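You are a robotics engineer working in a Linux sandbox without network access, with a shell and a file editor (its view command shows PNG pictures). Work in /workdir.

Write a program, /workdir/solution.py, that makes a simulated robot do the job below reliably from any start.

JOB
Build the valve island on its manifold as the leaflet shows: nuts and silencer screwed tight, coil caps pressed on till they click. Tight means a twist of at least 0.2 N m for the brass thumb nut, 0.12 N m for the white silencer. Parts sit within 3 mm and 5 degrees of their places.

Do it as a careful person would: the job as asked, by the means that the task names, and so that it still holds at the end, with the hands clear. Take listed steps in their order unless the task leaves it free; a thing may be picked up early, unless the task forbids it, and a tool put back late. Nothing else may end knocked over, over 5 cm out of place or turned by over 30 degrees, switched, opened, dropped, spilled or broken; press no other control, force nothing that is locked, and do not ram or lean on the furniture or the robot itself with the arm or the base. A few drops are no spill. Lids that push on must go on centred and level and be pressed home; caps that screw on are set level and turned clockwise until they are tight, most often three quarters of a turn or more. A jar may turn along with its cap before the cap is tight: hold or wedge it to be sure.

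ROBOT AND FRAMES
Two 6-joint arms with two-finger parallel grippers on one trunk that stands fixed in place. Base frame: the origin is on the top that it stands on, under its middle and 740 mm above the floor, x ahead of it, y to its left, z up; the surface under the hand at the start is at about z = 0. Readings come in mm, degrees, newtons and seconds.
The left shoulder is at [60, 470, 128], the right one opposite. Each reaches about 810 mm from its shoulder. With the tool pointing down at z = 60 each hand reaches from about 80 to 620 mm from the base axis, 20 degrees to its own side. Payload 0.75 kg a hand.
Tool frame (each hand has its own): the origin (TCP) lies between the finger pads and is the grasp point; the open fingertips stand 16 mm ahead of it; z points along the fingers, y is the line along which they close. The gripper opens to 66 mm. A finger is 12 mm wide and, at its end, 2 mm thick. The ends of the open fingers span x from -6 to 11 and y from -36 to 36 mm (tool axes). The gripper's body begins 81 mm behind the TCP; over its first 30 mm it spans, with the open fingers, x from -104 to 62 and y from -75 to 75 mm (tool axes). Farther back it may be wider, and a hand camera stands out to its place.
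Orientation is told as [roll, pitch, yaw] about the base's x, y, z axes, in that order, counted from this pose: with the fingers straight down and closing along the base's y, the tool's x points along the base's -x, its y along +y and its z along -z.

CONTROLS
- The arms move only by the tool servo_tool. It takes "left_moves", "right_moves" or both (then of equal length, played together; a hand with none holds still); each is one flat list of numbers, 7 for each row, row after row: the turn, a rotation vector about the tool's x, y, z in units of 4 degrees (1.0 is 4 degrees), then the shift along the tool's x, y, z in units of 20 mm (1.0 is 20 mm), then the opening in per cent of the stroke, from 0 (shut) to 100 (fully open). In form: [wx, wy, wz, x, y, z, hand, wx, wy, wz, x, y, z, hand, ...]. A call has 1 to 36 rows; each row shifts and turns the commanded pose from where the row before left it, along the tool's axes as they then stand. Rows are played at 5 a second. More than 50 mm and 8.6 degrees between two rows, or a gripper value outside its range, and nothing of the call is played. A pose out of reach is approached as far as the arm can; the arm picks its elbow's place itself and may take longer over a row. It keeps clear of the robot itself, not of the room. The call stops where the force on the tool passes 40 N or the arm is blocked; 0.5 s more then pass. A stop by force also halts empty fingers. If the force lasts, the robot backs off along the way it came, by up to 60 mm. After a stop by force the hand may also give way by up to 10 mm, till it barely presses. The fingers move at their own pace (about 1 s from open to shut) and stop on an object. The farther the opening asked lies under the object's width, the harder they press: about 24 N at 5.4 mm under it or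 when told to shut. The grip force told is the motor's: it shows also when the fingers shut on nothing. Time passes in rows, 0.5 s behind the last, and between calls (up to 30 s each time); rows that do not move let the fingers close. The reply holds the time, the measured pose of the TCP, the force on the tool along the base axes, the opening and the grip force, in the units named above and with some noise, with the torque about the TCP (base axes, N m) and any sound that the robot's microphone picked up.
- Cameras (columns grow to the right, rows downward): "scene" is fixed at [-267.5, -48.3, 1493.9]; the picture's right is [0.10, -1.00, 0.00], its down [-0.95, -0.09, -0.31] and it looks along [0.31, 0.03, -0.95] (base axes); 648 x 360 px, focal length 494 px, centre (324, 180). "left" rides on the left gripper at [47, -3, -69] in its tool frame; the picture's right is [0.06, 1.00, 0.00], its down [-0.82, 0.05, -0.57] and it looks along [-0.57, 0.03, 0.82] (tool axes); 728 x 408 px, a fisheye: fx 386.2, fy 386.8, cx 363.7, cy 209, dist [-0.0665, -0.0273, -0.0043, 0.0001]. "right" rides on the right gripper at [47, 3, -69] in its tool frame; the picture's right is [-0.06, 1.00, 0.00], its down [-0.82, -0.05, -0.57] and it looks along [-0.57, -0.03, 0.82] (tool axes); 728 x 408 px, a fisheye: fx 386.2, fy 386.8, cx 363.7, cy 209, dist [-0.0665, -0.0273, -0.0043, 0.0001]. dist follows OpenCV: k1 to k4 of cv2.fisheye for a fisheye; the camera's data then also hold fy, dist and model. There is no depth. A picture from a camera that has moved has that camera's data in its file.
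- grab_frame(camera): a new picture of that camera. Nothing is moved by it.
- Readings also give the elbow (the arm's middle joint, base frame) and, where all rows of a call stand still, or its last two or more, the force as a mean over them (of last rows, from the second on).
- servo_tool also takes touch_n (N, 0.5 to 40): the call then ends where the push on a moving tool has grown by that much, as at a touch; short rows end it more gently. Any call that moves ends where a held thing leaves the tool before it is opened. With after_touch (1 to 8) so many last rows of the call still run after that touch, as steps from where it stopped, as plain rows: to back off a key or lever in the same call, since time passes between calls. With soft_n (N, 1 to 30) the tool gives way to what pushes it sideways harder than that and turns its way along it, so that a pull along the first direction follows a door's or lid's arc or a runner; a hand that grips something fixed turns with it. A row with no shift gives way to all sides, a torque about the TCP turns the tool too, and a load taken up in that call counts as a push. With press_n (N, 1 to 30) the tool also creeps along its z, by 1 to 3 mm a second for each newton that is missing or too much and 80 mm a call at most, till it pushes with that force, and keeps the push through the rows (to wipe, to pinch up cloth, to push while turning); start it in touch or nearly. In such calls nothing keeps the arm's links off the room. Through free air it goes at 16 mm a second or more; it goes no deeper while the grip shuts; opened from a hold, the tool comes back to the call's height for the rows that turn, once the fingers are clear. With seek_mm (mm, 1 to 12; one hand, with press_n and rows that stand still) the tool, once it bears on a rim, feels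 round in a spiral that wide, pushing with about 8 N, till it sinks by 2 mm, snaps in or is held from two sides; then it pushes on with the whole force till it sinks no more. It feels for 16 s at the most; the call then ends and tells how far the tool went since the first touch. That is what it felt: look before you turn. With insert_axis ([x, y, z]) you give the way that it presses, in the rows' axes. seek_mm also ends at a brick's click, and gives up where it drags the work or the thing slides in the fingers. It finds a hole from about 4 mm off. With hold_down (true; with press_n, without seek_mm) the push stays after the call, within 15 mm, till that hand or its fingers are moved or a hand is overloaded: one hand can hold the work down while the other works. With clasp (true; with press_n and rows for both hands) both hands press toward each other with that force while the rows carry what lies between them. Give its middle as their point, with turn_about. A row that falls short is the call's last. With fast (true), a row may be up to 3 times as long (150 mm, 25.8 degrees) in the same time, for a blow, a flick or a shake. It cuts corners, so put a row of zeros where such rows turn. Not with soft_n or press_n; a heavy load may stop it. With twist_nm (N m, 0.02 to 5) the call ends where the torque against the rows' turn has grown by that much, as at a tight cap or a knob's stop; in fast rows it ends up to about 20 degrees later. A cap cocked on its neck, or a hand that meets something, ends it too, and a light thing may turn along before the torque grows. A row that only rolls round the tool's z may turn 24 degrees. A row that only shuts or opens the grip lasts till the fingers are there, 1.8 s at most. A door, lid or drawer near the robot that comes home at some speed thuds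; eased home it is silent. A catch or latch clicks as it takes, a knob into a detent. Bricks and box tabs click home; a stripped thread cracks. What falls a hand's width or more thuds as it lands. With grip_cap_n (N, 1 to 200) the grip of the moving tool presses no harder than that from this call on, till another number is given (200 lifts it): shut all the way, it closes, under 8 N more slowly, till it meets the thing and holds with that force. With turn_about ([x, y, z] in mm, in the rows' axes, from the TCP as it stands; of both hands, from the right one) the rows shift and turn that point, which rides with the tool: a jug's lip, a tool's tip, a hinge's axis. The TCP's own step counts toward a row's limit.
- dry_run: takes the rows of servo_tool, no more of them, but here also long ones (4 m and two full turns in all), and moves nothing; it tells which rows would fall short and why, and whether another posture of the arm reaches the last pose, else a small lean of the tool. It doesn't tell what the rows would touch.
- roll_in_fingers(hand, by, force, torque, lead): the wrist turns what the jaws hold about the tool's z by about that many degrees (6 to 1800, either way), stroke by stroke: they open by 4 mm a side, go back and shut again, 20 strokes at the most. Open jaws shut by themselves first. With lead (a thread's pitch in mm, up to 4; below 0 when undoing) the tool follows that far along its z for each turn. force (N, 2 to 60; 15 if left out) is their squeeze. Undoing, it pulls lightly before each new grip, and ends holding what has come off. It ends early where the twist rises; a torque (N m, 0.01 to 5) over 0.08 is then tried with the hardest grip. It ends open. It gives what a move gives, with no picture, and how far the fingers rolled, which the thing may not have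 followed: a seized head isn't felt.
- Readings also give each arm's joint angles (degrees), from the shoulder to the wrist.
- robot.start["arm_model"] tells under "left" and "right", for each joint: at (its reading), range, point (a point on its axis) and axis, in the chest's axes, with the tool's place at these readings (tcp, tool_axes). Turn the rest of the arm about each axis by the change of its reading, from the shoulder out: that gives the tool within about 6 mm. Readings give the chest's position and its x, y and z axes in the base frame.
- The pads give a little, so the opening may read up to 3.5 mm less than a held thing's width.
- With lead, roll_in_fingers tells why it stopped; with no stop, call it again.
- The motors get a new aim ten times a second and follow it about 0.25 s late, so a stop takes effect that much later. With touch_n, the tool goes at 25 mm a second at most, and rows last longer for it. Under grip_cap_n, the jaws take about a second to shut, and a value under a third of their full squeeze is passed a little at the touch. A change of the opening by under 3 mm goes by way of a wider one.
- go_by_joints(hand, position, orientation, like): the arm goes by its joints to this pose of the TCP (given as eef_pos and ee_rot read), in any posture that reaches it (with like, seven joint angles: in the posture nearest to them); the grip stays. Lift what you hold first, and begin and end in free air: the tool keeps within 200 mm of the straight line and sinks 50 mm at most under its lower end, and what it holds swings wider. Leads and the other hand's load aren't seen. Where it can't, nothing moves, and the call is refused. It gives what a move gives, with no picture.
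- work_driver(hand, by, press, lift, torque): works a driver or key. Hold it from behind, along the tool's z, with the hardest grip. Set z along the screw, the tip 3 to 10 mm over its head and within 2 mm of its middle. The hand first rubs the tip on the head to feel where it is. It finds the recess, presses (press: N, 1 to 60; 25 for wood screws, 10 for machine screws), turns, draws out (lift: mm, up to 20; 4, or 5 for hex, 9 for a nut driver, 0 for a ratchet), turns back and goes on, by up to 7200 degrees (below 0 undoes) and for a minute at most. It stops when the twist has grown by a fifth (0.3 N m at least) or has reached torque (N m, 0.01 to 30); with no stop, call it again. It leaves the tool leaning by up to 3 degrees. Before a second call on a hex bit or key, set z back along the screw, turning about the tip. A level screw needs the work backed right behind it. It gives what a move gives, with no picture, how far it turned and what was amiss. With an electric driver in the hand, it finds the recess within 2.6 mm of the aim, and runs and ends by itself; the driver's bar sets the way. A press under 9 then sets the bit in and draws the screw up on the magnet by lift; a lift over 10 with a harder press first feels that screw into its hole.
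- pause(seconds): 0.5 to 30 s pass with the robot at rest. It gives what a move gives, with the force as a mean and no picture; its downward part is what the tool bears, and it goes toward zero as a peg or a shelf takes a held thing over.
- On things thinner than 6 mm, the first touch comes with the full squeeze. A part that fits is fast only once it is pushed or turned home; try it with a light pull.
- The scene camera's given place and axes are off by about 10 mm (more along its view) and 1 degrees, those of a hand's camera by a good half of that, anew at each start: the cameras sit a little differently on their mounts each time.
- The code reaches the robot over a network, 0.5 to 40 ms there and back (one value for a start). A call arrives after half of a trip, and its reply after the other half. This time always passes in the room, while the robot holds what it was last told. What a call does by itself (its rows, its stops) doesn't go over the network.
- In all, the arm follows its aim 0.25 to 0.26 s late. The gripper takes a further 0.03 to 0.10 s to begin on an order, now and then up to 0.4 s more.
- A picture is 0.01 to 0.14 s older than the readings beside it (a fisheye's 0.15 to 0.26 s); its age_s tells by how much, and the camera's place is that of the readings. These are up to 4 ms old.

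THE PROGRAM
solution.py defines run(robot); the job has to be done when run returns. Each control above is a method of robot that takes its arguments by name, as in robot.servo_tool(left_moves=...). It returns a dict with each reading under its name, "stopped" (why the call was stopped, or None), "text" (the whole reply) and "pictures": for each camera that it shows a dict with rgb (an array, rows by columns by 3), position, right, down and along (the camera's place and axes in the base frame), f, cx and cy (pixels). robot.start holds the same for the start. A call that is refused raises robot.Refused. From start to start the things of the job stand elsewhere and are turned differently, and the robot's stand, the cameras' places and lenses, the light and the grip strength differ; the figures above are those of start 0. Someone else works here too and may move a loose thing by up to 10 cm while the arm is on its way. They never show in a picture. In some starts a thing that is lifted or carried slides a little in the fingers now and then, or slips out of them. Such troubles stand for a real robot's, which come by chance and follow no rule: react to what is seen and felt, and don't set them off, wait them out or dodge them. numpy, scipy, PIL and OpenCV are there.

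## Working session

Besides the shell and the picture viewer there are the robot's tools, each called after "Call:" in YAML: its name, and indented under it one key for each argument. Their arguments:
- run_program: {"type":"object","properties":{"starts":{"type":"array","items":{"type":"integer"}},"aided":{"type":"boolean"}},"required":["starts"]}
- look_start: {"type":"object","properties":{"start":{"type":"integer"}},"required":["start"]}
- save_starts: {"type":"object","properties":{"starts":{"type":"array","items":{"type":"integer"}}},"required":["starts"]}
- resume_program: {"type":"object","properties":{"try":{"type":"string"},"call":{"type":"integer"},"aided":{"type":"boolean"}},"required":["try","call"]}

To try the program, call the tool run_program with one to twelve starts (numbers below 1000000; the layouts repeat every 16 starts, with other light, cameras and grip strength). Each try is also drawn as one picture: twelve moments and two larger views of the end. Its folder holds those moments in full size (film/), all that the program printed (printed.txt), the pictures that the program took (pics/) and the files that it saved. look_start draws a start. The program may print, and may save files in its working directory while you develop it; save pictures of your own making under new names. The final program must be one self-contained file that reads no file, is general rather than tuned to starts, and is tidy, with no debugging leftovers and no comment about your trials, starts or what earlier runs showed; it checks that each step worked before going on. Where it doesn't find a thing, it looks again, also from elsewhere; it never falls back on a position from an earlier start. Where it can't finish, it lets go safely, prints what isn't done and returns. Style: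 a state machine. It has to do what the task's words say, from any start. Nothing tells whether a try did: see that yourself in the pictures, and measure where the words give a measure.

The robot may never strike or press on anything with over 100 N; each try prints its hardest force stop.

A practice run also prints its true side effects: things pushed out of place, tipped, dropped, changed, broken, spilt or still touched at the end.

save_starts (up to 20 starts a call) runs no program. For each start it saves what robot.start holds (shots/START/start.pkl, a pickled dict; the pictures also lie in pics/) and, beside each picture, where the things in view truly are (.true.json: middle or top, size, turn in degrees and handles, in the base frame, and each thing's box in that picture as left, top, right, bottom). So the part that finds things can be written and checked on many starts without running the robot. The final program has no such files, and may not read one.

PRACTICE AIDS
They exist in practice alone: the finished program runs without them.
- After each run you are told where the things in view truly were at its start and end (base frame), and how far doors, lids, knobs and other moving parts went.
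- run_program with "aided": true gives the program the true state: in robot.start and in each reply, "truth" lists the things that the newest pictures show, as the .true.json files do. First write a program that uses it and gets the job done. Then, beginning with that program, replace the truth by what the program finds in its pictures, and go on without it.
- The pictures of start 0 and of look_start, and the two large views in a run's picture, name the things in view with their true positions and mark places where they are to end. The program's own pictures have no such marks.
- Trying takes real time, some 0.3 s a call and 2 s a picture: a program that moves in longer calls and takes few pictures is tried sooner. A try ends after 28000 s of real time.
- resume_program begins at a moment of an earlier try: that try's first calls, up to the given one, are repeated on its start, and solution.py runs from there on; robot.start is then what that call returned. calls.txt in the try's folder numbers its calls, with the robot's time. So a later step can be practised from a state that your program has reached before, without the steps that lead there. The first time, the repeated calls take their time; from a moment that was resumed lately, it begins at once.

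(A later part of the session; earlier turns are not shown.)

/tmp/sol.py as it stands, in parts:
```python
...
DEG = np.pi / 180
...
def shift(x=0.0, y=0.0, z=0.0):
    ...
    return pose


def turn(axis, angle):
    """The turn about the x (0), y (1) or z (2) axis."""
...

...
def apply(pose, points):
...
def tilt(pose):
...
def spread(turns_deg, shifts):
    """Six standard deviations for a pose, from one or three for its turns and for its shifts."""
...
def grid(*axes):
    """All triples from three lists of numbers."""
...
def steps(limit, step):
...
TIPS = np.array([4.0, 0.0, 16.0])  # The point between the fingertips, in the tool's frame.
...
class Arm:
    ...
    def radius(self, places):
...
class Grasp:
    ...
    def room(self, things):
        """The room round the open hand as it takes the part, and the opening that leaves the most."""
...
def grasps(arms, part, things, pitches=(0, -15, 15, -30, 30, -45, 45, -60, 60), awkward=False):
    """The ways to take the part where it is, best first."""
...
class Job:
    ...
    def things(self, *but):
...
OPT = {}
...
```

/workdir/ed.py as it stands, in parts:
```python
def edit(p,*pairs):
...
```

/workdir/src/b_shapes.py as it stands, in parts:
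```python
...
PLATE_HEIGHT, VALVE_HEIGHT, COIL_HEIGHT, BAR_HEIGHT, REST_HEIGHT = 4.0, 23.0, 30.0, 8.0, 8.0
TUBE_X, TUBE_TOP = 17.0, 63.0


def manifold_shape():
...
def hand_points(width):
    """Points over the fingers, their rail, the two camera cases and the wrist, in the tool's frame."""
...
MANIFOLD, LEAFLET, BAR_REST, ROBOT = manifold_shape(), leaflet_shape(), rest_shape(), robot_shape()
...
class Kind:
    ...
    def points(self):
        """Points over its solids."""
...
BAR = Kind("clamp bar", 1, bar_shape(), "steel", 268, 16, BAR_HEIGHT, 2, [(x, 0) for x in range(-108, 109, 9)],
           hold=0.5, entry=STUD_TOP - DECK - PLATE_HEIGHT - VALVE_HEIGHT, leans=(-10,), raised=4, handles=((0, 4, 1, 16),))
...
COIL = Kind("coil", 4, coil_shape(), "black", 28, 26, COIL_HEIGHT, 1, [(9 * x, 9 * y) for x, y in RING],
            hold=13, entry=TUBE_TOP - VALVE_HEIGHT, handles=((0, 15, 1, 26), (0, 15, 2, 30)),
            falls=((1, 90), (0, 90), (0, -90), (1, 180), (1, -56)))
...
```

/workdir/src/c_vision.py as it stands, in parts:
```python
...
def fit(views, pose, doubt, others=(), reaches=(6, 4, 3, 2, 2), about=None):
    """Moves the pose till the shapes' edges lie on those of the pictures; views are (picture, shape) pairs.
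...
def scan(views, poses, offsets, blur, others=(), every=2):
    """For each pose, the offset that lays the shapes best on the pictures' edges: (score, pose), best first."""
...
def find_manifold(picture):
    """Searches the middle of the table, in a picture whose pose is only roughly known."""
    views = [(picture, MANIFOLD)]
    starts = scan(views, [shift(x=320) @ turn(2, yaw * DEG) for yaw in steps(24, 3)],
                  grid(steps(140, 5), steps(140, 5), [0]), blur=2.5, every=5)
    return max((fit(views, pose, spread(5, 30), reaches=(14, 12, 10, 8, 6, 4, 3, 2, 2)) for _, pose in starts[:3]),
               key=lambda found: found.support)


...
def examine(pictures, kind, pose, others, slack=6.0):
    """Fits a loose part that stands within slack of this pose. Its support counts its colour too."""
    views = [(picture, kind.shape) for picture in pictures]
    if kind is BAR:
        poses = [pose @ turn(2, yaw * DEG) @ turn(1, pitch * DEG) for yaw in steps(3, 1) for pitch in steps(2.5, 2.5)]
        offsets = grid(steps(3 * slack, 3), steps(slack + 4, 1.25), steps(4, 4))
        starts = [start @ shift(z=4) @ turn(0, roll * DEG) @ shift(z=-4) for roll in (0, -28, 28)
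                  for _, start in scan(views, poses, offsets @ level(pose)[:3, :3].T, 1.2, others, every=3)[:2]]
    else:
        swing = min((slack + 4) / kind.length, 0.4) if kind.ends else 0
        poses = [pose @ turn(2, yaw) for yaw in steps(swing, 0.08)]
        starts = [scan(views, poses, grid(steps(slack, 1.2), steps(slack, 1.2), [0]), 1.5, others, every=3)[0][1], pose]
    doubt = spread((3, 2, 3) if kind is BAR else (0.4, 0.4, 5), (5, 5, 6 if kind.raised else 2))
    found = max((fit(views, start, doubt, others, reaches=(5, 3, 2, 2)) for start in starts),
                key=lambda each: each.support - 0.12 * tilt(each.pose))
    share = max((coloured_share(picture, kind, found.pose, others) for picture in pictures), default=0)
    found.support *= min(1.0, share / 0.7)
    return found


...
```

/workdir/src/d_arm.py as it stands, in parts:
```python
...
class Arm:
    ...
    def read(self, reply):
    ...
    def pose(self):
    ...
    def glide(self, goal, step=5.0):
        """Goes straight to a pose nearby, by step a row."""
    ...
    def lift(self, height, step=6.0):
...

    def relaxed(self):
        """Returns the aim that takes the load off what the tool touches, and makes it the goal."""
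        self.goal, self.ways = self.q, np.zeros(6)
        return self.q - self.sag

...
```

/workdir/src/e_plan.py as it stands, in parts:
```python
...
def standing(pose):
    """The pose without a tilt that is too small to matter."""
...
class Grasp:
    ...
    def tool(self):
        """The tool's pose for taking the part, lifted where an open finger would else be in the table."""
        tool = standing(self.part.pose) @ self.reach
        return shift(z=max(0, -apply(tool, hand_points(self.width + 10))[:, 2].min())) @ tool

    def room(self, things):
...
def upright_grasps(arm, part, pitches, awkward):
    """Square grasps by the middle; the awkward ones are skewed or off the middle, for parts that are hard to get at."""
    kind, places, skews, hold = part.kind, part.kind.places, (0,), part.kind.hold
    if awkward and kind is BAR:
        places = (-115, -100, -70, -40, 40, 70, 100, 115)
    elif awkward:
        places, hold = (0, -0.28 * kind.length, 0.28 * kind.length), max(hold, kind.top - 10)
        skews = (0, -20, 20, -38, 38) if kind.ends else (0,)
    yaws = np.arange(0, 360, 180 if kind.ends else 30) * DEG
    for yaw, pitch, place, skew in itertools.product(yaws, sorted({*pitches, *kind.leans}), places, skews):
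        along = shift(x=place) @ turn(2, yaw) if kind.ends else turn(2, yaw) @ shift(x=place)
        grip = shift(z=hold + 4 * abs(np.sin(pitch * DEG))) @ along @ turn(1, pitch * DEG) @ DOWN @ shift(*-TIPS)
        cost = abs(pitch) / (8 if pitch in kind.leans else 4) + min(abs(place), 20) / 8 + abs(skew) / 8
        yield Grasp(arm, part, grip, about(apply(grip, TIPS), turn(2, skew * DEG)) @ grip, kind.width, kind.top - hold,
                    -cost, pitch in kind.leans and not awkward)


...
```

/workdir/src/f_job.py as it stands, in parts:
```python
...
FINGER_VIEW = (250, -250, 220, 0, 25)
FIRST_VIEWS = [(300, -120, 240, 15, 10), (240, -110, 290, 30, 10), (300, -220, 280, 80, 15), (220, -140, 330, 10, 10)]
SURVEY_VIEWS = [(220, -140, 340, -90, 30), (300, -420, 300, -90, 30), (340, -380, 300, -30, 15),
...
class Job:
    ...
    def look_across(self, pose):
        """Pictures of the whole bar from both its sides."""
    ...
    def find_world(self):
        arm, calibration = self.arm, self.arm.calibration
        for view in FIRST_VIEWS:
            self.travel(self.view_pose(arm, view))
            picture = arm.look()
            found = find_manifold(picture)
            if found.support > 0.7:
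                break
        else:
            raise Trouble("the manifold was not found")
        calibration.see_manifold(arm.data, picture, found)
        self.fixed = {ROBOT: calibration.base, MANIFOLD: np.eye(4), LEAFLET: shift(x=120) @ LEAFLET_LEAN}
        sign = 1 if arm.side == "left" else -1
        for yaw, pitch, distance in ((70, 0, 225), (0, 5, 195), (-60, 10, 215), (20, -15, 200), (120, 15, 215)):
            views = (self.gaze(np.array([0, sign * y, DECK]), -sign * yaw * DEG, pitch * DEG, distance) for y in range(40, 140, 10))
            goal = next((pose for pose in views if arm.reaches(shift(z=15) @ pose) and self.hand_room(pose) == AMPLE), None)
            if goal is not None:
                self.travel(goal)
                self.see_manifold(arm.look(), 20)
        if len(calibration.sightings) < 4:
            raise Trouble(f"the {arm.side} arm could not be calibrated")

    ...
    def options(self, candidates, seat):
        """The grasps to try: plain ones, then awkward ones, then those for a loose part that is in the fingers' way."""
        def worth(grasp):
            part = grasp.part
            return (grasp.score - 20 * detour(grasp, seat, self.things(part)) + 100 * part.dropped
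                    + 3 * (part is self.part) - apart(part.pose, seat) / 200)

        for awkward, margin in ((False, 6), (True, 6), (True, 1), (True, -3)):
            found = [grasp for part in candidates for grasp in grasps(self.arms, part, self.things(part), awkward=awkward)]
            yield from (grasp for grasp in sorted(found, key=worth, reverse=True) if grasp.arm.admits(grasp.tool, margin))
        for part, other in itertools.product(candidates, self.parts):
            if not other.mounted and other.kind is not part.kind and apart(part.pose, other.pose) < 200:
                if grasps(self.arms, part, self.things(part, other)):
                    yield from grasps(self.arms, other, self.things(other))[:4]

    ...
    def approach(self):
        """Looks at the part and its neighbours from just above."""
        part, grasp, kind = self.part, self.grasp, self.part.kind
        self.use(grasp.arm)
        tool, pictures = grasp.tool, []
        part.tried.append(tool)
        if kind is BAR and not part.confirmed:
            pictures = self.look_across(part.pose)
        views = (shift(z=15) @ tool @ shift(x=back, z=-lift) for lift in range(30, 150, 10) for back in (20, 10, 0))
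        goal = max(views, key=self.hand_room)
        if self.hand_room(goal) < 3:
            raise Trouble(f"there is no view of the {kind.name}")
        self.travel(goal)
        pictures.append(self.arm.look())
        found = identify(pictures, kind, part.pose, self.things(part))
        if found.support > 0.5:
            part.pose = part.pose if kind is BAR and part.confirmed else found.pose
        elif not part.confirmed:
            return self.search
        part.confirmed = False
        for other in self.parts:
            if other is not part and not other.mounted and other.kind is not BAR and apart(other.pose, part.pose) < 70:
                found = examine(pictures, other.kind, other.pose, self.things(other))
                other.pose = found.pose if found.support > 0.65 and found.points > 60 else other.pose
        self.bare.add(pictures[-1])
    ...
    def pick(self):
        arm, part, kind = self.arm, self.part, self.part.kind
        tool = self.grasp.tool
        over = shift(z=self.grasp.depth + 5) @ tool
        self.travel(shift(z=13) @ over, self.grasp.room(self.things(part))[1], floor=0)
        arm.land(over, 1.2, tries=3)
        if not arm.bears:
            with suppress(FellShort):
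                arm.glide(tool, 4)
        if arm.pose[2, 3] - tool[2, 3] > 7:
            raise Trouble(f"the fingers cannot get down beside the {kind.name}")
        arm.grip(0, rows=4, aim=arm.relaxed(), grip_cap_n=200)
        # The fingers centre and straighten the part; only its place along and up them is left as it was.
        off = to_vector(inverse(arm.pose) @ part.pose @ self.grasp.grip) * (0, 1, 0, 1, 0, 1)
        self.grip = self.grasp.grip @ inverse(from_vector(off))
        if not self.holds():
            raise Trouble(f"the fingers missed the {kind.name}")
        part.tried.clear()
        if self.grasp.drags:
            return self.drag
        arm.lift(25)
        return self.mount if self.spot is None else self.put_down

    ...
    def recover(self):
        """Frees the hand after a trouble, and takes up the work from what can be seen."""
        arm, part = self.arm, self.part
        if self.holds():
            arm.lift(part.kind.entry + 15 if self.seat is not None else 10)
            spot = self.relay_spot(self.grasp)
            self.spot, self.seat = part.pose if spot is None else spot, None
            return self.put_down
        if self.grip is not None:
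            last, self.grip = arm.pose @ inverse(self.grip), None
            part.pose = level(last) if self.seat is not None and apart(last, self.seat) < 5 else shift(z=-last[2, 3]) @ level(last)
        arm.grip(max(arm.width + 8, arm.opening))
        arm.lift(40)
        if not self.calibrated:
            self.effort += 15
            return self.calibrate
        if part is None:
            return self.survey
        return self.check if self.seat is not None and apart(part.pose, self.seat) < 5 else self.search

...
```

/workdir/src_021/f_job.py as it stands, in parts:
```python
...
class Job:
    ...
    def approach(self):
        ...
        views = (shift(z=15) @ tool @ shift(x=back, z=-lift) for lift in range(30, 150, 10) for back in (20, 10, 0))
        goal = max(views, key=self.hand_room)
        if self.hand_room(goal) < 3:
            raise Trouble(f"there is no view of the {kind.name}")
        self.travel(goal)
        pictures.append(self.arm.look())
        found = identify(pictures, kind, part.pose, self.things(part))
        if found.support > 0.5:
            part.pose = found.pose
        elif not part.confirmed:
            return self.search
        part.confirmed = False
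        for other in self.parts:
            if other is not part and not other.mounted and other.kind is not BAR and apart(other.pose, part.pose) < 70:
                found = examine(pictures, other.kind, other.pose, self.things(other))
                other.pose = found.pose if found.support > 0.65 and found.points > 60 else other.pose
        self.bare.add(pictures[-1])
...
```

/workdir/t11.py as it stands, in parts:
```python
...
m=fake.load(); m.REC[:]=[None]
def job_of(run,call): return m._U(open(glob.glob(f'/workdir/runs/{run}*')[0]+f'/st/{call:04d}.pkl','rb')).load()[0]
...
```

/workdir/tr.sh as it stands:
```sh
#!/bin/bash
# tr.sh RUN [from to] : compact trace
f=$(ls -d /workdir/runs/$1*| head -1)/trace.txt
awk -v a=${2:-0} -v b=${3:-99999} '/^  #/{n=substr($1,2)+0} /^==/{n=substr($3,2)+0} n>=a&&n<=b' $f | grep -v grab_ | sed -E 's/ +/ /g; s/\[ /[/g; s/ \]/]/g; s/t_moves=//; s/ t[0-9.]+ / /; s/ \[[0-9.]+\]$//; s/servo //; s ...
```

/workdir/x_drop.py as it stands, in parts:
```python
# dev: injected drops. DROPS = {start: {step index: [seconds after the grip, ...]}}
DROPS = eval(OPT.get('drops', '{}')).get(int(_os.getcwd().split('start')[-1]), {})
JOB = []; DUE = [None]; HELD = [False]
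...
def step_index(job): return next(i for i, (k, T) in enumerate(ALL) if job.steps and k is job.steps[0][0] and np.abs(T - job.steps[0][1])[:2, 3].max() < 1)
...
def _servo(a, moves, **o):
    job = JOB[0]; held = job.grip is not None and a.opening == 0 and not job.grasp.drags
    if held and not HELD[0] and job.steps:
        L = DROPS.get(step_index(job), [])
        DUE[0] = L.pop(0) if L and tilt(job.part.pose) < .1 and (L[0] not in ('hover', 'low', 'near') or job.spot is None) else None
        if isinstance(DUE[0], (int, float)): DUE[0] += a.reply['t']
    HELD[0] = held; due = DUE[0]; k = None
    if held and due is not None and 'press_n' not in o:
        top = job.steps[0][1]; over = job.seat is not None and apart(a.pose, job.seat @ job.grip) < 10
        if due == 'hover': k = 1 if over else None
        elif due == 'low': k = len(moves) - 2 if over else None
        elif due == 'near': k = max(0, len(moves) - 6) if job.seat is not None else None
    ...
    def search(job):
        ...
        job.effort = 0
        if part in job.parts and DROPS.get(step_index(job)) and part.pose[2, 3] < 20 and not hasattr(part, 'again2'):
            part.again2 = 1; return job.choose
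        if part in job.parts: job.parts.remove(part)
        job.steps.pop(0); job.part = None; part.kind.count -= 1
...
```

```bash
cd /workdir && cp -r src src_022 && cat ed.py && python3 - <<'E'
from ed import edit
edit('c_vision.py',
('''    views = [(picture, MANIFOLD)]
    starts = scan(views, [shift(x=320) @ turn(2, yaw * DEG) for yaw in steps(24, 3)],
                  grid(steps(140, 5), steps(140, 5), [0]), blur=2.5, every=5)
    return max((fit(views, pose, spread(5, 30), reaches=(14, 12, 10, 8, 6, 4, 3, 2, 2)) for _, pose in starts[:3]),
''','''    views, cells = [(picture, MANIFOLD)], np.arange(-105, 106, 70)
    poses = [shift(320 + x, y) @ turn(2, yaw * DEG) for x, y, yaw in grid(cells, cells, steps(20, 4))]
    starts = scan(views, poses, grid(steps(35, 5), steps(35, 5), [0]), blur=2.5, every=6)
    return max((fit(views, pose, spread(5, 30), reaches=(14, 12, 10, 8, 6, 4, 3, 2, 2)) for _, pose in starts[:14]),
'''),
('''                key=lambda each: each.support - 0.12 * tilt(each.pose))
''','''                key=lambda each: each.support - 0.12 * tilt(each.pose))
    if kind is BAR:
        slid = scan(views, [found.pose], np.outer(steps(60, 1), found.pose[:3, 0]), 1.2, others, every=1)[0][1]
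        found = max(found, fit(views, slid, doubt, others, reaches=(5, 3, 2, 2)), key=lambda each: each.support)
'''))
edit('d_arm.py',
('''    def relaxed(self):
''','''    def sink(self, goal):
        """Goes down to the goal, and on by what is still missing, unless the tool comes to bear on something."""
        aim = goal
        for _ in range(4):
            if self.push > 7 or self.pose[2, 3] - goal[2, 3] < 1.0:
                return
            self.glide(aim, 4)
            aim = shift(z=-min(self.pose[2, 3] - goal[2, 3], 4)) @ aim

    def relaxed(self):
'''))
edit('e_plan.py',
('''        """The tool's pose for taking the part, lifted where an open finger would else be in the table."""
        tool = standing(self.part.pose) @ self.reach
        return shift(z=max(0, -apply(tool, hand_points(self.width + 10))[:, 2].min())) @ tool
''','''        """The tool's pose for taking the part, lifted where an open finger would do more than touch the table."""
        tool, table = standing(self.part.pose) @ self.reach, np.clip(self.part.pose[2, 3], -1.5, 0) - 1
        return shift(z=max(0, table - apply(tool, hand_points(self.width + 10))[:, 2].min())) @ tool
'''),
('''    kind, places, skews, hold = part.kind, part.kind.places, (0,), part.kind.hold
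''','''    kind, places, skews, hold = part.kind, part.kind.places, (0,), part.kind.hold
    yaws = range(0, 360, 30 if not kind.ends else 90 if awkward and kind is COIL else 180)
'''),
('''    yaws = np.arange(0, 360, 180 if kind.ends else 30) * DEG
''',''),
('''        along = shift(x=place) @ turn(2, yaw) if kind.ends else turn(2, yaw) @ shift(x=place)
''','''        along = shift(x=place) @ turn(2, yaw * DEG) if kind.length > 50 else turn(2, yaw * DEG) @ shift(x=place)
        span = PLUG_SPAN if kind is COIL and yaw % 180 else kind.width
'''),
("@ grip, kind.width, kind.top - hold,","@ grip, span, kind.top - hold,"))
edit('b_shapes.py',
("TUBE_X, TUBE_TOP = 17.0, 63.0\n","TUBE_X, TUBE_TOP = 17.0, 63.0\nPLUG_SPAN = 32  # A coil's length with its plug.\n"))
edit('f_job.py',
("FIRST_VIEWS = [(300, -120, 240, 15, 10), (240, -110, 290, 30, 10), (300, -220, 280, 80, 15), (220, -140, 330, 10, 10)]",
"FIRST_VIEWS = [(300, -120, 240, 15, 10), (250, -70, 250, 0, 10), (240, -110, 290, 30, 10),\n               (220, -140, 330, 10, 10), (330, -130, 230, 40, 0), (300, -220, 280, 80, 15)]"),
("if found.support > 0.7:\n                break","if found.support > 0.68:\n                break"),
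("((False, 6), (True, 6), (True, 1), (True, -3))","((False, 7), (True, 7), (True, 3))"),
('''        tool, pictures = grasp.tool, []
        part.tried.append(tool)
        if kind is BAR and not part.confirmed:
            pictures = self.look_across(part.pose)
''','''        tool, pictures = grasp.tool, self.look_across(part.pose) if kind is BAR else []
        part.tried.append(tool)
'''),
("part.pose = part.pose if kind is BAR and part.confirmed else found.pose","part.pose = found.pose"),
('''        if not arm.bears:
            with suppress(FellShort):
                arm.glide(tool, 4)
''','''        with suppress(FellShort):
            arm.sink(tool)
'''),
('''        arm.lift(40)
        if not self.calibrated:''','''        with suppress(FellShort):
            arm.lift(np.clip(200 - arm.pose[2, 3], 0, 40))
        if not self.calibrated:'''))
E
python3 - <<'E'
s=open('/workdir/x_drop.py').read()
s=s.replace("DROPS = eval(OPT.get('drops', '{}')).get(int(_os.getcwd().split('start')[-1]), {})","DROPS = eval(OPT.get('drops', '{}')).get(int(_os.getcwd().split('start')[-1]) if 'start' in _os.getcwd() else 0, {})")
s=s.replace("DUE[0] = L.pop(0) if L and tilt(job.part.pose) < .1 and (L[0] not in ('hover', 'low', 'near') or job.spot is None) else None","DUE[0] = L.pop(0) if L and tilt(job.part.pose) < .1 and (L[0] not in ('hover', 'low', 'near') or job.spot is None) else None")
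s=s.replace("""        if part in job.parts and DROPS.get(step_index(job)) and part.pose[2, 3] < 20 and not hasattr(part, 'again2'):
            part.again2 = 1; return job.choose
""","""        if part in job.parts and DROPS.get(step_index(job)) and part.pose[2, 3] < 20: return job.choose
        job.bare.bare &= np.linalg.norm(job.bare.points[..., :2] - old[:2, 3], axis=2) > 80; job.bare.add = lambda p: None
""")
open('/workdir/x_drop.py','w').write(s)
E
cd /workdir && python3 build.py && timeout 300 python3 t20.py 6 && grep -A12 'choose.*coil' /tmp/f6/trace.txt | grep -E '^==|p_cap' | cut -c1-160 | tail -22
```

```text
def edit(p,*pairs):
    p='/workdir/src/'+p if not p.startswith('/') else p
    s=open(p).read()
    for a,b in pairs:
        if isinstance(a,tuple):
            assert s.count(a[0])==1,(a,s.count(a[0])); i=s.index(a[0]); j=s.index(a[1],i); s=s[:i]+b+s[j:]
        else:
            assert s.count(a)==1,(a,s.count(a)); s=s.replace(a,b)
    open(p,'w').write(s)
2020 lines
6 20 MMMMMMMMMMMMrMrMrMrMMMMM sim 792 cpu 56
== approach @355 real 46 cpu 47 coil[ 17. -72.] part [-202. -280.    0.   -0.]
== pick @357 real 47 cpu 47 coil[ 17. -72.] part [-202. -280.    0.   -0.]
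  #362 servo r t_moves=4 p_cap_n=200 [-206. -280.   29.] e[ 0. -0. -0.] w26 g0.0 F[-0.4, 0.9, -0.4] T-0.03 t649.4  [0.0]
== mount @363 real 47 cpu 48 coil[ 17. -72.] part [-202. -280.    0.   -0.]
== choose @374 real 48 cpu 48 coil cap[17. 72.] part 
== approach @374 real 50 cpu 51 coil cap[17. 72.] part [79.56 21.26  1.04  0.  ]
== pick @378 real 51 cpu 52 coil cap[17. 72.] part [79.56 21.26  1.04  0.  ]
  #383 servo l t_moves=4 p_cap_n=200 [75.6 21.3 20. ] e[0. 0. 0.] w19 g0.0 F[0.2, -0.2, 0.9] T0.01 t690.1  [0.0]
== choose @391 real 53 cpu 54 coil cap[17. 24.] part 
== approach @391 real 55 cpu 56 coil cap[17. 24.] part [-128.68 -151.75    1.89    0.  ]
== pick @393 real 56 cpu 57 coil cap[17. 24.] part [-128.68 -151.75    1.89    0.  ]
  #398 servo l t_moves=4 p_cap_n=200 [-128.7 -151.5   22.4] e[-0.  0. -0.] w19 g0.0 F[0.2, -0.2, 0.9] T0.00 t717.6  [0.0]
== mount @399 real 56 cpu 57 coil cap[17. 24.] part [-128.68 -151.75    1.89    0.  ]
== choose @406 real 57 cpu 57 coil cap[ 17. -24.] part 
== approach @406 real 58 cpu 58 coil cap[ 17. -24.] part [-130.22 -364.53   -0.01   -0.  ]
== pick @410 real 58 cpu 59 coil cap[ 17. -24.] part [-130.22 -364.53   -0.01   -0.  ]
  #415 servo r t_moves=4 p_cap_n=200 [-130.5 -364.5   20.5] e[-0. -0.  0.] w19 g0.0 F[-0.4, 0.9, -0.4] T-0.02 t746.7  [0.0]
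== choose @423 real 59 cpu 60 coil cap[ 17. -72.] part 
== approach @423 real 60 cpu 61 coil cap[ 17. -72.] part [  22.35 -401.58   -0.89    0.  ]
== pick @425 real 61 cpu 62 coil cap[ 17. -72.] part [  22.35 -401.58   -0.89    0.  ]
  #430 servo r t_moves=4 p_cap_n=200 [  26.4 -401.6   18.1] e[-0. -0. -0.] w19 g0.0 F[-0.4, 0.9, -0.4] T-0.03 t773.2  [0.0]
== mount @431 real 61 cpu 62 coil cap[ 17. -72.] part [  22.35 -401.58   -0.89    0.  ]
```

```bash
cd /workdir && cat > t32.py <<'E'
from t11 import *
job=job_of('022_start54',799); part=job.part; arm=job.arms[1]
print(arm.radius(part.pose[:3,3]))
for aw in (False,True):
    G=m.grasps(job.arms,part,job.things(part),awkward=aw); print(aw,len(G))
    for g in G[:14]:
        P=apply(g.tool,m.hand_points(g.room(job.things(part))[1])); low=P[:,2]<100
        print(f'{g.score:.1f} span {g.span} w {g.width} open {g.room(job.things(part))} rmin {arm.radius(P[low]).min():.1f} tips {arm.radius(apply(g.tool,TIPS)):.1f} pitch {np.arccos(-g.tool[2,2])/DEG:.0f}')
E
timeout 200 python3 t32.py
```

```text
123.16469143161918
False 0
True 25
-0.6 span 32 w 32 open (np.float64(5.160963688376441), 48) rmin 109.5 tips 130.0 pitch 15
-1.1 span 32 w 40 open (8.0, 56) rmin 116.4 tips 123.2 pitch 15
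-2.1 span 32 w 40 open (8.0, 56) rmin 123.9 tips 130.0 pitch 15
-3.0 span 32 w 50 open (np.float64(5.382672713187958), 66) rmin 118.5 tips 123.2 pitch 15
-3.4 span 32 w 50 open (8.0, 66) rmin 124.0 tips 130.0 pitch 15
-3.7 span 32 w 40 open (np.float64(2.148498739600498), 56) rmin 105.2 tips 130.0 pitch 0
-5.0 span 32 w 32 open (np.float64(7.959539043995804), 48) rmin 115.6 tips 130.0 pitch 30
-6.4 span 32 w 40 open (8.0, 56) rmin 116.9 tips 123.2 pitch 30
-6.7 span 26 w 43 open (np.float64(1.8190422775715689), 59) rmin 115.8 tips 127.3 pitch 15
-6.7 span 32 w 40 open (np.float64(1.384220826407855), 56) rmin 109.0 tips 116.5 pitch 15
-7.4 span 32 w 40 open (8.0, 56) rmin 124.4 tips 130.0 pitch 30
-7.9 span 32 w 32 open (8.0, 48) rmin 116.3 tips 130.0 pitch 45
-8.0 span 32 w 50 open (np.float64(5.880868879949745), 66) rmin 119.0 tips 123.2 pitch 30
-8.5 span 32 w 32 open (np.float64(1.490835909543577), 38) rmin 109.9 tips 123.2 pitch 30
```

```bash
cd /workdir && python3 build.py extra=x_drop.py collect=1 drops="{24:{0:[1.5,4],1:[3],2:[2,4],3:[2.5],4:[2,3],5:[1.5,4],6:[3,2],7:[2.5,3.5],8:[2,4],9:[1.5,3],10:[3,2],11:[2,3],12:[1.5,3],13:[3,2],14:[4,2],15:[2,3],16:[1.5,3],17:[3,2],18:[4,2],19:[2,3]},26:{9:['hover'],10:['near'],11:['near'],13:['hover'],14:['near'],15:[5],16:['hover'],17:['near'],18:[4],19:[6]},39:{2:['hover'],3:['near'],4:['hover'],5:['near'],6:[5],7:[6],8:['near'],9:[4,5],10:[5,6],11:['hover'],12:[5,4],13:[6,4],14:[3,5],15:[4,5],16:[5,3],17:[6,3],18:[4,3],19:[3,5]}}" && python3 -c "import solution"
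```

```text
2070 lines
```

Call:
run_program:
  starts: [70,12,14,24,26,39]
  aided: true

```text
start 70: the program ran to its end; ended at 1115 s after 597 calls; force stops 0; side effects: none; picture: runs/023_start70/film.png
truly, at the start (base frame, mm): green seal plate middle [430.0, 432.0, 16.0], turned -90.0 degrees; blue valve middle [239.0, 354.0, 32.0], turned 56.0 degrees; black coil middle [367.0, -173.0, 15.0], turned -109.0 degrees; green seal plate middle [430.0, 383.0, 16.0], turned -90.0 degrees; silver valve middle [267.0, 442.0, 32.0], turned -9.0 degrees; black coil middle [438.0, -212.0, 15.0], turned -14.0 degrees; green seal plate middle [430.0, 327.0, 16.0], turned -90.0 degrees; silver valve middle [466.0, 172.0, 32.0], turned -18.0 degrees; black coil middle [313.0, -281.0, 15.0], turned 6.0 degrees; green seal plate middle [430.0, 271.0, 16.0], turned -90.0 degrees; blue valve middle [329.0, 293.0, 32.0], turned 105.0 degrees; black coil middle [128.0, -366.0, 15.0], turned 90.0 degrees; clamp bar middle [236.0, 63.0, 12.0], turned -90.0 degrees; yellow coil cap middle [391.0, -357.0, 7.0], turned -106.0 degrees; yellow coil cap middle [240.0, -320.0, 7.0], turned -110.0 degrees; yellow coil cap middle [450.0, 67.0, 7.0], turned -26.0 degrees
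truly, at the end (base frame, mm): green seal plate middle [371.0, -28.0, 34.0], turned -90.0 degrees; blue valve middle [239.0, 354.0, 32.0], turned 56.0 degrees; black coil middle [367.0, -173.0, 15.0], turned -109.0 degrees; green seal plate middle [370.0, 21.0, 34.0], turned -90.0 degrees; silver valve middle [334.0, 277.0, 13.0], turned 124.0 degrees; black coil middle [438.0, -212.0, 15.0], turned -14.0 degrees; green seal plate middle [370.0, 69.0, 34.0], turned -90.0 degrees; silver valve middle [370.0, 69.0, 67.0], turned -90.0 degrees; black coil middle [313.0, -281.0, 15.0], turned 6.0 degrees; green seal plate middle [370.0, 118.0, 34.0], turned -90.0 degrees; blue valve middle [370.0, 117.0, 67.0], turned -90.0 degrees; black coil middle [128.0, -366.0, 15.0], turned 90.0 degrees; clamp bar middle [236.0, 63.0, 12.0], turned -90.0 degrees; yellow coil cap middle [391.0, -357.0, 7.0], turned -106.0 degrees; yellow coil cap middle [240.0, -320.0, 7.0], turned -110.0 degrees; yellow coil cap middle [450.0, 67.0, 7.0], turned -26.0 degrees
Trouble: stopped in row 13 (left hand): the held thing left the tool; the commanded pose is now the measured one
Trouble: the silver valve does not go on
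Trouble: the silver valve does not go on
Not done: silver valve, blue valve, clamp bar, brass nut, brass nut, silencer, coil, coil, coil, coil, coil cap, coil cap, coil cap, coil cap
real 1230 cpu 184 calls 597

start 12: the program ran to its end; ended at 1626 s after 860 calls; force stops 0; side effects: none; picture: runs/023_start12/film.png
truly, at the start (base frame, mm): green seal plate middle [430.0, 439.0, 16.0], turned -90.0 degrees; blue valve middle [266.0, 210.0, 32.0], turned 164.0 degrees; black coil middle [286.0, -281.0, 15.0], turned -72.0 degrees; green seal plate middle [430.0, 383.0, 16.0], turned -90.0 degrees; silver valve middle [201.0, 400.0, 32.0], turned -85.0 degrees; black coil middle [463.0, -216.0, 15.0], turned 114.0 degrees; green seal plate middle [430.0, 327.0, 16.0], turned -90.0 degrees; silver valve middle [462.0, 172.0, 32.0], turned 162.0 degrees; black coil middle [327.0, -356.0, 15.0], turned 67.0 degrees; green seal plate middle [432.0, 274.0, 16.0], turned -89.0 degrees; blue valve middle [571.0, 341.0, 32.0], turned 115.0 degrees; black coil middle [288.0, -181.0, 15.0], turned -115.0 degrees; clamp bar middle [201.0, 60.0, 4.0], turned -82.0 degrees; yellow coil cap middle [390.0, -358.0, 7.0], turned -15.0 degrees; yellow coil cap middle [451.0, 38.0, 7.0], turned -16.0 degrees; yellow coil cap middle [484.0, -270.0, 7.0], turned 129.0 degrees
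truly, at the end (base frame, mm): green seal plate middle [370.0, -27.0, 34.0], turned -90.0 degrees; blue valve middle [370.0, 117.0, 67.0], turned -90.0 degrees; black coil middle [382.0, 21.0, 74.0], turned -90.0 degrees; silver valve middle [370.0, 21.0, 67.0], turned -90.0 degrees; black coil middle [382.0, 69.0, 74.0], turned -90.0 degrees; green seal plate middle [370.0, 70.0, 34.0], turned -90.0 degrees; silver valve middle [370.0, 69.0, 67.0], turned -90.0 degrees; black coil middle [382.0, -26.0, 74.0], turned -91.0 degrees; green seal plate middle [370.0, 117.0, 34.0], turned -90.0 degrees; blue valve middle [370.0, -27.0, 67.0], turned -90.0 degrees; black coil middle [382.0, 117.0, 74.0], turned -90.0 degrees; clamp bar middle [347.0, 46.0, 63.0], turned -90.0 degrees; yellow coil cap middle [387.0, 21.0, 97.0], turned 16.0 degrees; yellow coil cap middle [387.0, 117.0, 97.0], turned -77.0 degrees; yellow coil cap middle [387.0, 69.0, 97.0], turned 129.0 degrees; yellow coil cap middle [387.0, -27.0, 97.0], turned 167.0 degrees
The valve island is built.
real 1601 cpu 179 calls 860

start 14: the program ran to its end; ended at 1843 s after 932 calls; force stops 0; side effects: none; picture: runs/023_start14/film.png
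truly, at the start (base frame, mm): green seal plate middle [380.0, 339.0, 16.0], turned -90.0 degrees; blue valve middle [104.0, 317.0, 32.0], turned -158.0 degrees; black coil middle [114.0, 78.0, 15.0], turned 135.0 degrees; green seal plate middle [379.0, 280.0, 16.0], turned -91.0 degrees; silver valve middle [563.0, 333.0, 32.0], turned -7.0 degrees; black coil middle [412.0, -549.0, 15.0], turned -143.0 degrees; green seal plate middle [380.0, 227.0, 16.0], turned -90.0 degrees; silver valve middle [242.0, 276.0, 32.0], turned 144.0 degrees; black coil middle [511.0, -369.0, 15.0], turned -142.0 degrees; green seal plate middle [379.0, 170.0, 16.0], turned -90.0 degrees; blue valve middle [183.0, 172.0, 32.0], turned 37.0 degrees; black coil middle [322.0, -322.0, 15.0], turned 171.0 degrees; clamp bar middle [234.0, -50.0, 4.0], turned -85.0 degrees; yellow coil cap middle [44.0, -203.0, 7.0], turned 108.0 degrees; yellow coil cap middle [239.0, -352.0, 7.0], turned -120.0 degrees; yellow coil cap middle [390.0, -365.0, 7.0], turned 3.0 degrees
truly, at the end (base frame, mm): green seal plate middle [321.0, -127.0, 34.0], turned -90.0 degrees; blue valve middle [320.0, -127.0, 67.0], turned -90.0 degrees; black coil middle [331.0, 18.0, 74.0], turned -90.0 degrees; silver valve middle [320.0, -79.0, 67.0], turned -90.0 degrees; black coil middle [331.0, -32.0, 74.0], turned -90.0 degrees; green seal plate middle [319.0, -31.0, 34.0], turned -90.0 degrees; silver valve middle [320.0, -31.0, 67.0], turned -90.0 degrees; black coil middle [331.0, -79.0, 74.0], turned -90.0 degrees; blue valve middle [320.0, 17.0, 67.0], turned -90.0 degrees; black coil middle [332.0, -126.0, 74.0], turned -90.0 degrees; clamp bar middle [297.0, -54.0, 63.0], turned -90.0 degrees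; yellow coil cap middle [337.0, -127.0, 97.0], turned 108.0 degrees; yellow coil cap middle [337.0, -31.0, 97.0], turned -120.0 degrees; yellow coil cap middle [337.0, -79.0, 97.0], turned 4.0 degrees; yellow coil cap middle [337.0, 17.0, 97.0], turned 51.0 degrees; brass thumb nut middle [298.0, -175.0, 74.0], turned 9.0 degrees
The valve island is built.
real 1896 cpu 258 calls 932

start 24: the program ran to its end; ended at 353 s after 199 calls; force stops 0; side effects: none; picture: runs/023_start24/film.png
truly, at the start (base frame, mm): green seal plate middle [430.0, 339.0, 16.0], turned -90.0 degrees; blue valve middle [174.0, 102.0, 32.0], turned -72.0 degrees; black coil middle [536.0, -526.0, 15.0], turned -20.0 degrees; green seal plate middle [430.0, 283.0, 16.0], turned -90.0 degrees; silver valve middle [340.0, 240.0, 32.0], turned 146.0 degrees; black coil middle [500.0, -390.0, 15.0], turned 58.0 degrees; green seal plate middle [429.0, 216.0, 16.0], turned -89.0 degrees; silver valve middle [342.0, 328.0, 32.0], turned -167.0 degrees; black coil middle [308.0, -199.0, 15.0], turned -151.0 degrees; green seal plate middle [430.0, 171.0, 16.0], turned -90.0 degrees; blue valve middle [242.0, 413.0, 32.0], turned -91.0 degrees; black coil middle [179.0, -123.0, 15.0], turned -74.0 degrees; clamp bar middle [257.0, -38.0, 12.0], turned -89.0 degrees; yellow coil cap middle [436.0, -88.0, 7.0], turned -48.0 degrees; yellow coil cap middle [466.0, -199.0, 7.0], turned 177.0 degrees; yellow coil cap middle [452.0, -250.0, 7.0], turned 117.0 degrees
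truly, at the end (base frame, mm): green seal plate middle [430.0, 339.0, 16.0], turned -90.0 degrees; blue valve middle [174.0, 102.0, 32.0], turned -72.0 degrees; black coil middle [536.0, -526.0, 15.0], turned -20.0 degrees; green seal plate middle [430.0, 283.0, 16.0], turned -90.0 degrees; silver valve middle [340.0, 240.0, 32.0], turned 146.0 degrees; black coil middle [500.0, -390.0, 15.0], turned 58.0 degrees; green seal plate middle [429.0, 216.0, 16.0], turned -89.0 degrees; silver valve middle [342.0, 328.0, 32.0], turned -167.0 degrees; black coil middle [308.0, -199.0, 15.0], turned -151.0 degrees; green seal plate middle [379.0, 35.0, 34.0], turned -85.0 degrees; black coil middle [179.0, -123.0, 15.0], turned -74.0 degrees; clamp bar middle [257.0, -38.0, 12.0], turned -89.0 degrees; yellow coil cap middle [436.0, -88.0, 7.0], turned -48.0 degrees; yellow coil cap middle [466.0, -199.0, 7.0], turned 177.0 degrees; yellow coil cap middle [452.0, -250.0, 7.0], turned 117.0 degrees; yellow coil cap middle [189.0, -418.0, 7.0], turned -175.0 degrees
Trouble: injected: the held thing left the tool
Trouble: injected: the held thing left the tool
The seal plate does not sit on its seat.
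Traceback (most recent call last):
  File "solution.py", line 2017, in run
    job.run(job.calibrate)
    ~~~~~~~^^^^^^^^^^^^^^^
  File "solution.py", line 1388, in run
    state = state()
  File "solution.py", line 1993, in state
    with open(f'st/{r.n:04d}.pkl', 'wb') as h: _P(h).dump((job, name))
                                               ~~~~~~~~~~^^^^^^^^^^^^^
AttributeError: Can't get local object 'search.<locals>.<lambda>'

real 466 cpu 88 calls 199

start 26: the program ran to its end; ended at 937 s after 532 calls; force stops 0; side effects: none; picture: runs/023_start26/film.png
truly, at the start (base frame, mm): green seal plate middle [330.0, 339.0, 16.0], turned -90.0 degrees; blue valve middle [90.0, 267.0, 32.0], turned 148.0 degrees; black coil middle [340.0, -165.0, 15.0], turned -92.0 degrees; green seal plate middle [330.0, 283.0, 16.0], turned -90.0 degrees; silver valve middle [171.0, 350.0, 32.0], turned -178.0 degrees; black coil middle [280.0, -441.0, 15.0], turned -12.0 degrees; green seal plate middle [331.0, 230.0, 16.0], turned -87.0 degrees; silver valve middle [351.0, 84.0, 32.0], turned 161.0 degrees; black coil middle [2.0, -301.0, 15.0], turned 88.0 degrees; green seal plate middle [330.0, 171.0, 16.0], turned -90.0 degrees; blue valve middle [232.0, 386.0, 32.0], turned -31.0 degrees; black coil middle [211.0, -399.0, 15.0], turned 35.0 degrees; clamp bar middle [141.0, -53.0, 12.0], turned -88.0 degrees; yellow coil cap middle [77.0, -129.0, 7.0], turned 138.0 degrees; yellow coil cap middle [297.0, -346.0, 7.0], turned 171.0 degrees; yellow coil cap middle [196.0, -184.0, 7.0], turned -78.0 degrees
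truly, at the end (base frame, mm): green seal plate middle [45.0, 23.0, 2.0], turned -30.0 degrees; blue valve middle [90.0, 267.0, 32.0], turned 148.0 degrees; black coil middle [340.0, -165.0, 15.0], turned -92.0 degrees; green seal plate middle [269.0, -79.0, 34.0], turned -90.0 degrees; silver valve middle [171.0, 350.0, 32.0], turned -178.0 degrees; black coil middle [280.0, -441.0, 15.0], turned -12.0 degrees; green seal plate middle [270.0, -31.0, 34.0], turned -90.0 degrees; silver valve middle [351.0, 84.0, 32.0], turned 161.0 degrees; black coil middle [2.0, -301.0, 15.0], turned 88.0 degrees; green seal plate middle [271.0, 17.0, 34.0], turned -90.0 degrees; blue valve middle [232.0, 386.0, 32.0], turned -31.0 degrees; black coil middle [211.0, -399.0, 15.0], turned 35.0 degrees; clamp bar middle [141.0, -53.0, 12.0], turned -88.0 degrees; yellow coil cap middle [77.0, -129.0, 7.0], turned 138.0 degrees; yellow coil cap middle [297.0, -346.0, 7.0], turned 171.0 degrees; yellow coil cap middle [196.0, -184.0, 7.0], turned -78.0 degrees
Not done: seal plate, blue valve, silver valve, silver valve, blue valve, clamp bar, brass nut, brass nut, silencer, coil, coil, coil, coil, coil cap, coil cap, coil cap, coil cap
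real 1048 cpu 186 calls 532

start 39: the program ran to its end; ended at 474 s after 253 calls; force stops 0; side effects: none; picture: runs/023_start39/film.png
truly, at the start (base frame, mm): green seal plate middle [380.0, 389.0, 16.0], turned -90.0 degrees; blue valve middle [100.0, 56.0, 32.0], turned -140.0 degrees; black coil middle [206.0, -499.0, 15.0], turned 46.0 degrees; green seal plate middle [380.0, 341.0, 16.0], turned -89.0 degrees; silver valve middle [259.0, 227.0, 32.0], turned -144.0 degrees; black coil middle [518.0, -186.0, 15.0], turned -123.0 degrees; green seal plate middle [377.0, 275.0, 16.0], turned -89.0 degrees; silver valve middle [75.0, 170.0, 32.0], turned -117.0 degrees; black coil middle [243.0, -252.0, 15.0], turned -12.0 degrees; green seal plate middle [380.0, 221.0, 16.0], turned -90.0 degrees; blue valve middle [282.0, 442.0, 32.0], turned 31.0 degrees; black coil middle [266.0, -373.0, 15.0], turned -64.0 degrees; clamp bar middle [197.0, -6.0, 12.0], turned -88.0 degrees; yellow coil cap middle [388.0, -273.0, 7.0], turned 82.0 degrees; yellow coil cap middle [108.0, -210.0, 7.0], turned 53.0 degrees; yellow coil cap middle [236.0, -314.0, 7.0], turned -124.0 degrees
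truly, at the end (base frame, mm): green seal plate middle [244.0, -29.0, 18.0], turned 90.0 degrees; blue valve middle [100.0, 56.0, 32.0], turned -140.0 degrees; black coil middle [206.0, -499.0, 15.0], turned 46.0 degrees; green seal plate middle [320.0, -29.0, 34.0], turned -90.0 degrees; silver valve middle [259.0, 227.0, 32.0], turned -144.0 degrees; black coil middle [518.0, -186.0, 15.0], turned -123.0 degrees; green seal plate middle [319.0, 19.0, 34.0], turned -90.0 degrees; silver valve middle [75.0, 170.0, 32.0], turned -117.0 degrees; black coil middle [243.0, -252.0, 15.0], turned -12.0 degrees; green seal plate middle [321.0, 67.0, 34.0], turned -90.0 degrees; blue valve middle [282.0, 442.0, 32.0], turned 31.0 degrees; black coil middle [266.0, -373.0, 15.0], turned -64.0 degrees; clamp bar middle [197.0, -6.0, 12.0], turned -88.0 degrees; yellow coil cap middle [388.0, -273.0, 7.0], turned 82.0 degrees; yellow coil cap middle [108.0, -210.0, 7.0], turned 53.0 degrees; yellow coil cap middle [236.0, -314.0, 7.0], turned -124.0 degrees
Trouble: injected: the held thing left the tool
Trouble: injected: the held thing left the tool
Traceback (most recent call last):
  File "solution.py", line 2017, in run
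    job.run(job.calibrate)
    ~~~~~~~^^^^^^^^^^^^^^^
  File "solution.py", line 1388, in run
    state = state()
  File "solution.py", line 1993, in state
    with open(f'st/{r.n:04d}.pkl', 'wb') as h: _P(h).dump((job, name))
                                               ~~~~~~~~~~^^^^^^^^^^^^^
AttributeError: Can't get local object 'search.<locals>.<lambda>'

real 575 cpu 97 calls 253
```

```bash
cd /workdir; python3 st.py 023 200 | grep -vE "^ @[0-9]+ [a-z]+: A [0-9. ]+ P (D [0-9.]+|M [0-9. ]+(SCREW TIGHTEN )?C [0-9. ]+)$"; W=170 ./tr.sh 023_start26 150 330 | grep -E "^==|^!!|found|dry" | cut -c1-190 | head -60
```

```text
023_start12
 CALIBRATE SURVEY
 @201 plate: A 0.99 P M 0.94 seek 0.94 C 0.99
 @858 part: FINISH
023_start14
 CALIBRATE SURVEY
 @298 valve: A 0.84 P M 0.80 seek 0.82 C 0.84
 @399 bar: A 0.81 P M 0.95 seek 0.94 C 0.89
 @686 coil: A 0.00 SEARCH SURVEY
 @762 coil: A 0.34 SEARCH SURVEY
 @930 part: FINISH
023_start24
 CALIBRATE SURVEY
 @138 plate: A 0.99 P !!injected: the held thing left the tool' RECOVER SEARCH
 @164 plate: A 0.99 P M !!injected: the held thing left the tool' RECOVER C 0.19 0.20 0.18 SEARCH
023_start26
 CALIBRATE SURVEY
 @180 plate: A 0.97 P M 0.99 seek 1.00 C 0.99
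 @224 plate: A 0.28 SEARCH SURVEY
 @314 plate: SURVEY
 @384 plate: SURVEY
 @460 plate: SURVEY
 @530 plate: FINISH
023_start39
 CALIBRATE SURVEY
 @138 plate: A 0.98 P M 0.97 seek 0.98 C 0.97
 @185 plate: A 0.96 P M 0.97 !!injected: the held thing left the tool' RECOVER C 0.99
 @221 plate: A 0.99 0.77 P M !!injected: the held thing left the tool' RECOVER SEARCH
023_start70
 CALIBRATE SURVEY
 @124 plate: A 0.96 P M 0.95 seek 0.95 C 0.98
 @168 plate: A 0.99 P M 0.95 seek 0.95 C 0.99
 @238 valve: A 0.82 P M !!stopped in row 13 (left hand): the held RECOVER SEARCH SURVEY
 @304 valve: A 0.62
 @310 valve: A 0.57
 @314 valve: A 0.62
 @318 valve: A 0.57
 @322 valve: A 0.60 P M 0.49(t4.6) seek 0.54 0.56 seek 0.47(t4.3) 0.48 seek 0.43 !!the silver valve does not go on')
 RECOVER D 0.45
 @366 valve: A 0.58
 @370 valve: A 0.63 P M 0.52(t5.8) seek 0.42 0.42 seek 0.45 0.45 0.52 !!the silver valve does not go on')
 RECOVER D 0.51(t9.7)
 @407 valve: A 0.45 SEARCH SURVEY
 @493 valve: A 0.30 SEARCH SURVEY
 @579 valve: A 0.26 SEARCH FINISH
== check @157 seal plate[0. 72.] part [0.97 72.07 31.69 0.01]
== choose @158 seal plate[0. 24.] part 
 #159 dry_r l 12 ['every row is in reach']
== approach @159 seal plate[0. 24.] part [60.93 285.62 14.12 3.48]
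== pick @162 seal plate[0. 24.] part [60.78 285.53 14.44 3.39]
== mount @168 seal plate[0. 24.] part [60.78 285.53 14.44 3.39]
== check @179 seal plate[0. 24.] part [0.43 24.29 32.94 -0.26]
== choose @180 seal plate[0. -24.] part 
 #181 dry_r l 12 ['every row is in reach']
== approach @181 seal plate[0. -24.] part [59.62 338.58 14.36 0.15]
== pick @184 seal plate[0. -24.] part [59.9 338.94 14.12 0.09]
== mount @191 seal plate[0. -24.] part [59.9 338.94 14.12 0.09]
== check @205 seal plate[0. -24.] part [0.13 -24.17 34.77 0.13]
== choose @206 seal plate[0. -72.] part 
 #207 dry_r l 12 ['every row is in reach']
== approach @207 seal plate[0. -72.] part [59.73 394.97 14.2 0.31]
== pick @210 seal plate[0. -72.] part [59.84 394.89 14.88 0.09]
== put_down @218 seal plate[0. -72.] part [59.84 394.89 14.88 0.09]
== choose @224 seal plate[0. -72.] part [-188.28 151.17 0. 59.9]
 #225 dry_r r 12 ['right hand would fall short: row 7, 8, 9, 10, 11, 12 (row 7: the arm would meet the other arm; short by 14.0 mm and 1.0 degrees; no clear posture reach
== approach @225 seal plate[0. -72.] part [-188.28 151.17 0. 59.9]
== search @230 seal plate[0. -72.] part [-188.28 151.17 0. 59.9]
 found seal plate 0.3s
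== survey @244 seal plate[0. -72.] part 
 found seal plate 1.8s
 found seal plate 3.4s
== choose @314 seal plate[0. -72.] part 
== survey @314 seal plate[0. -72.] part 
```

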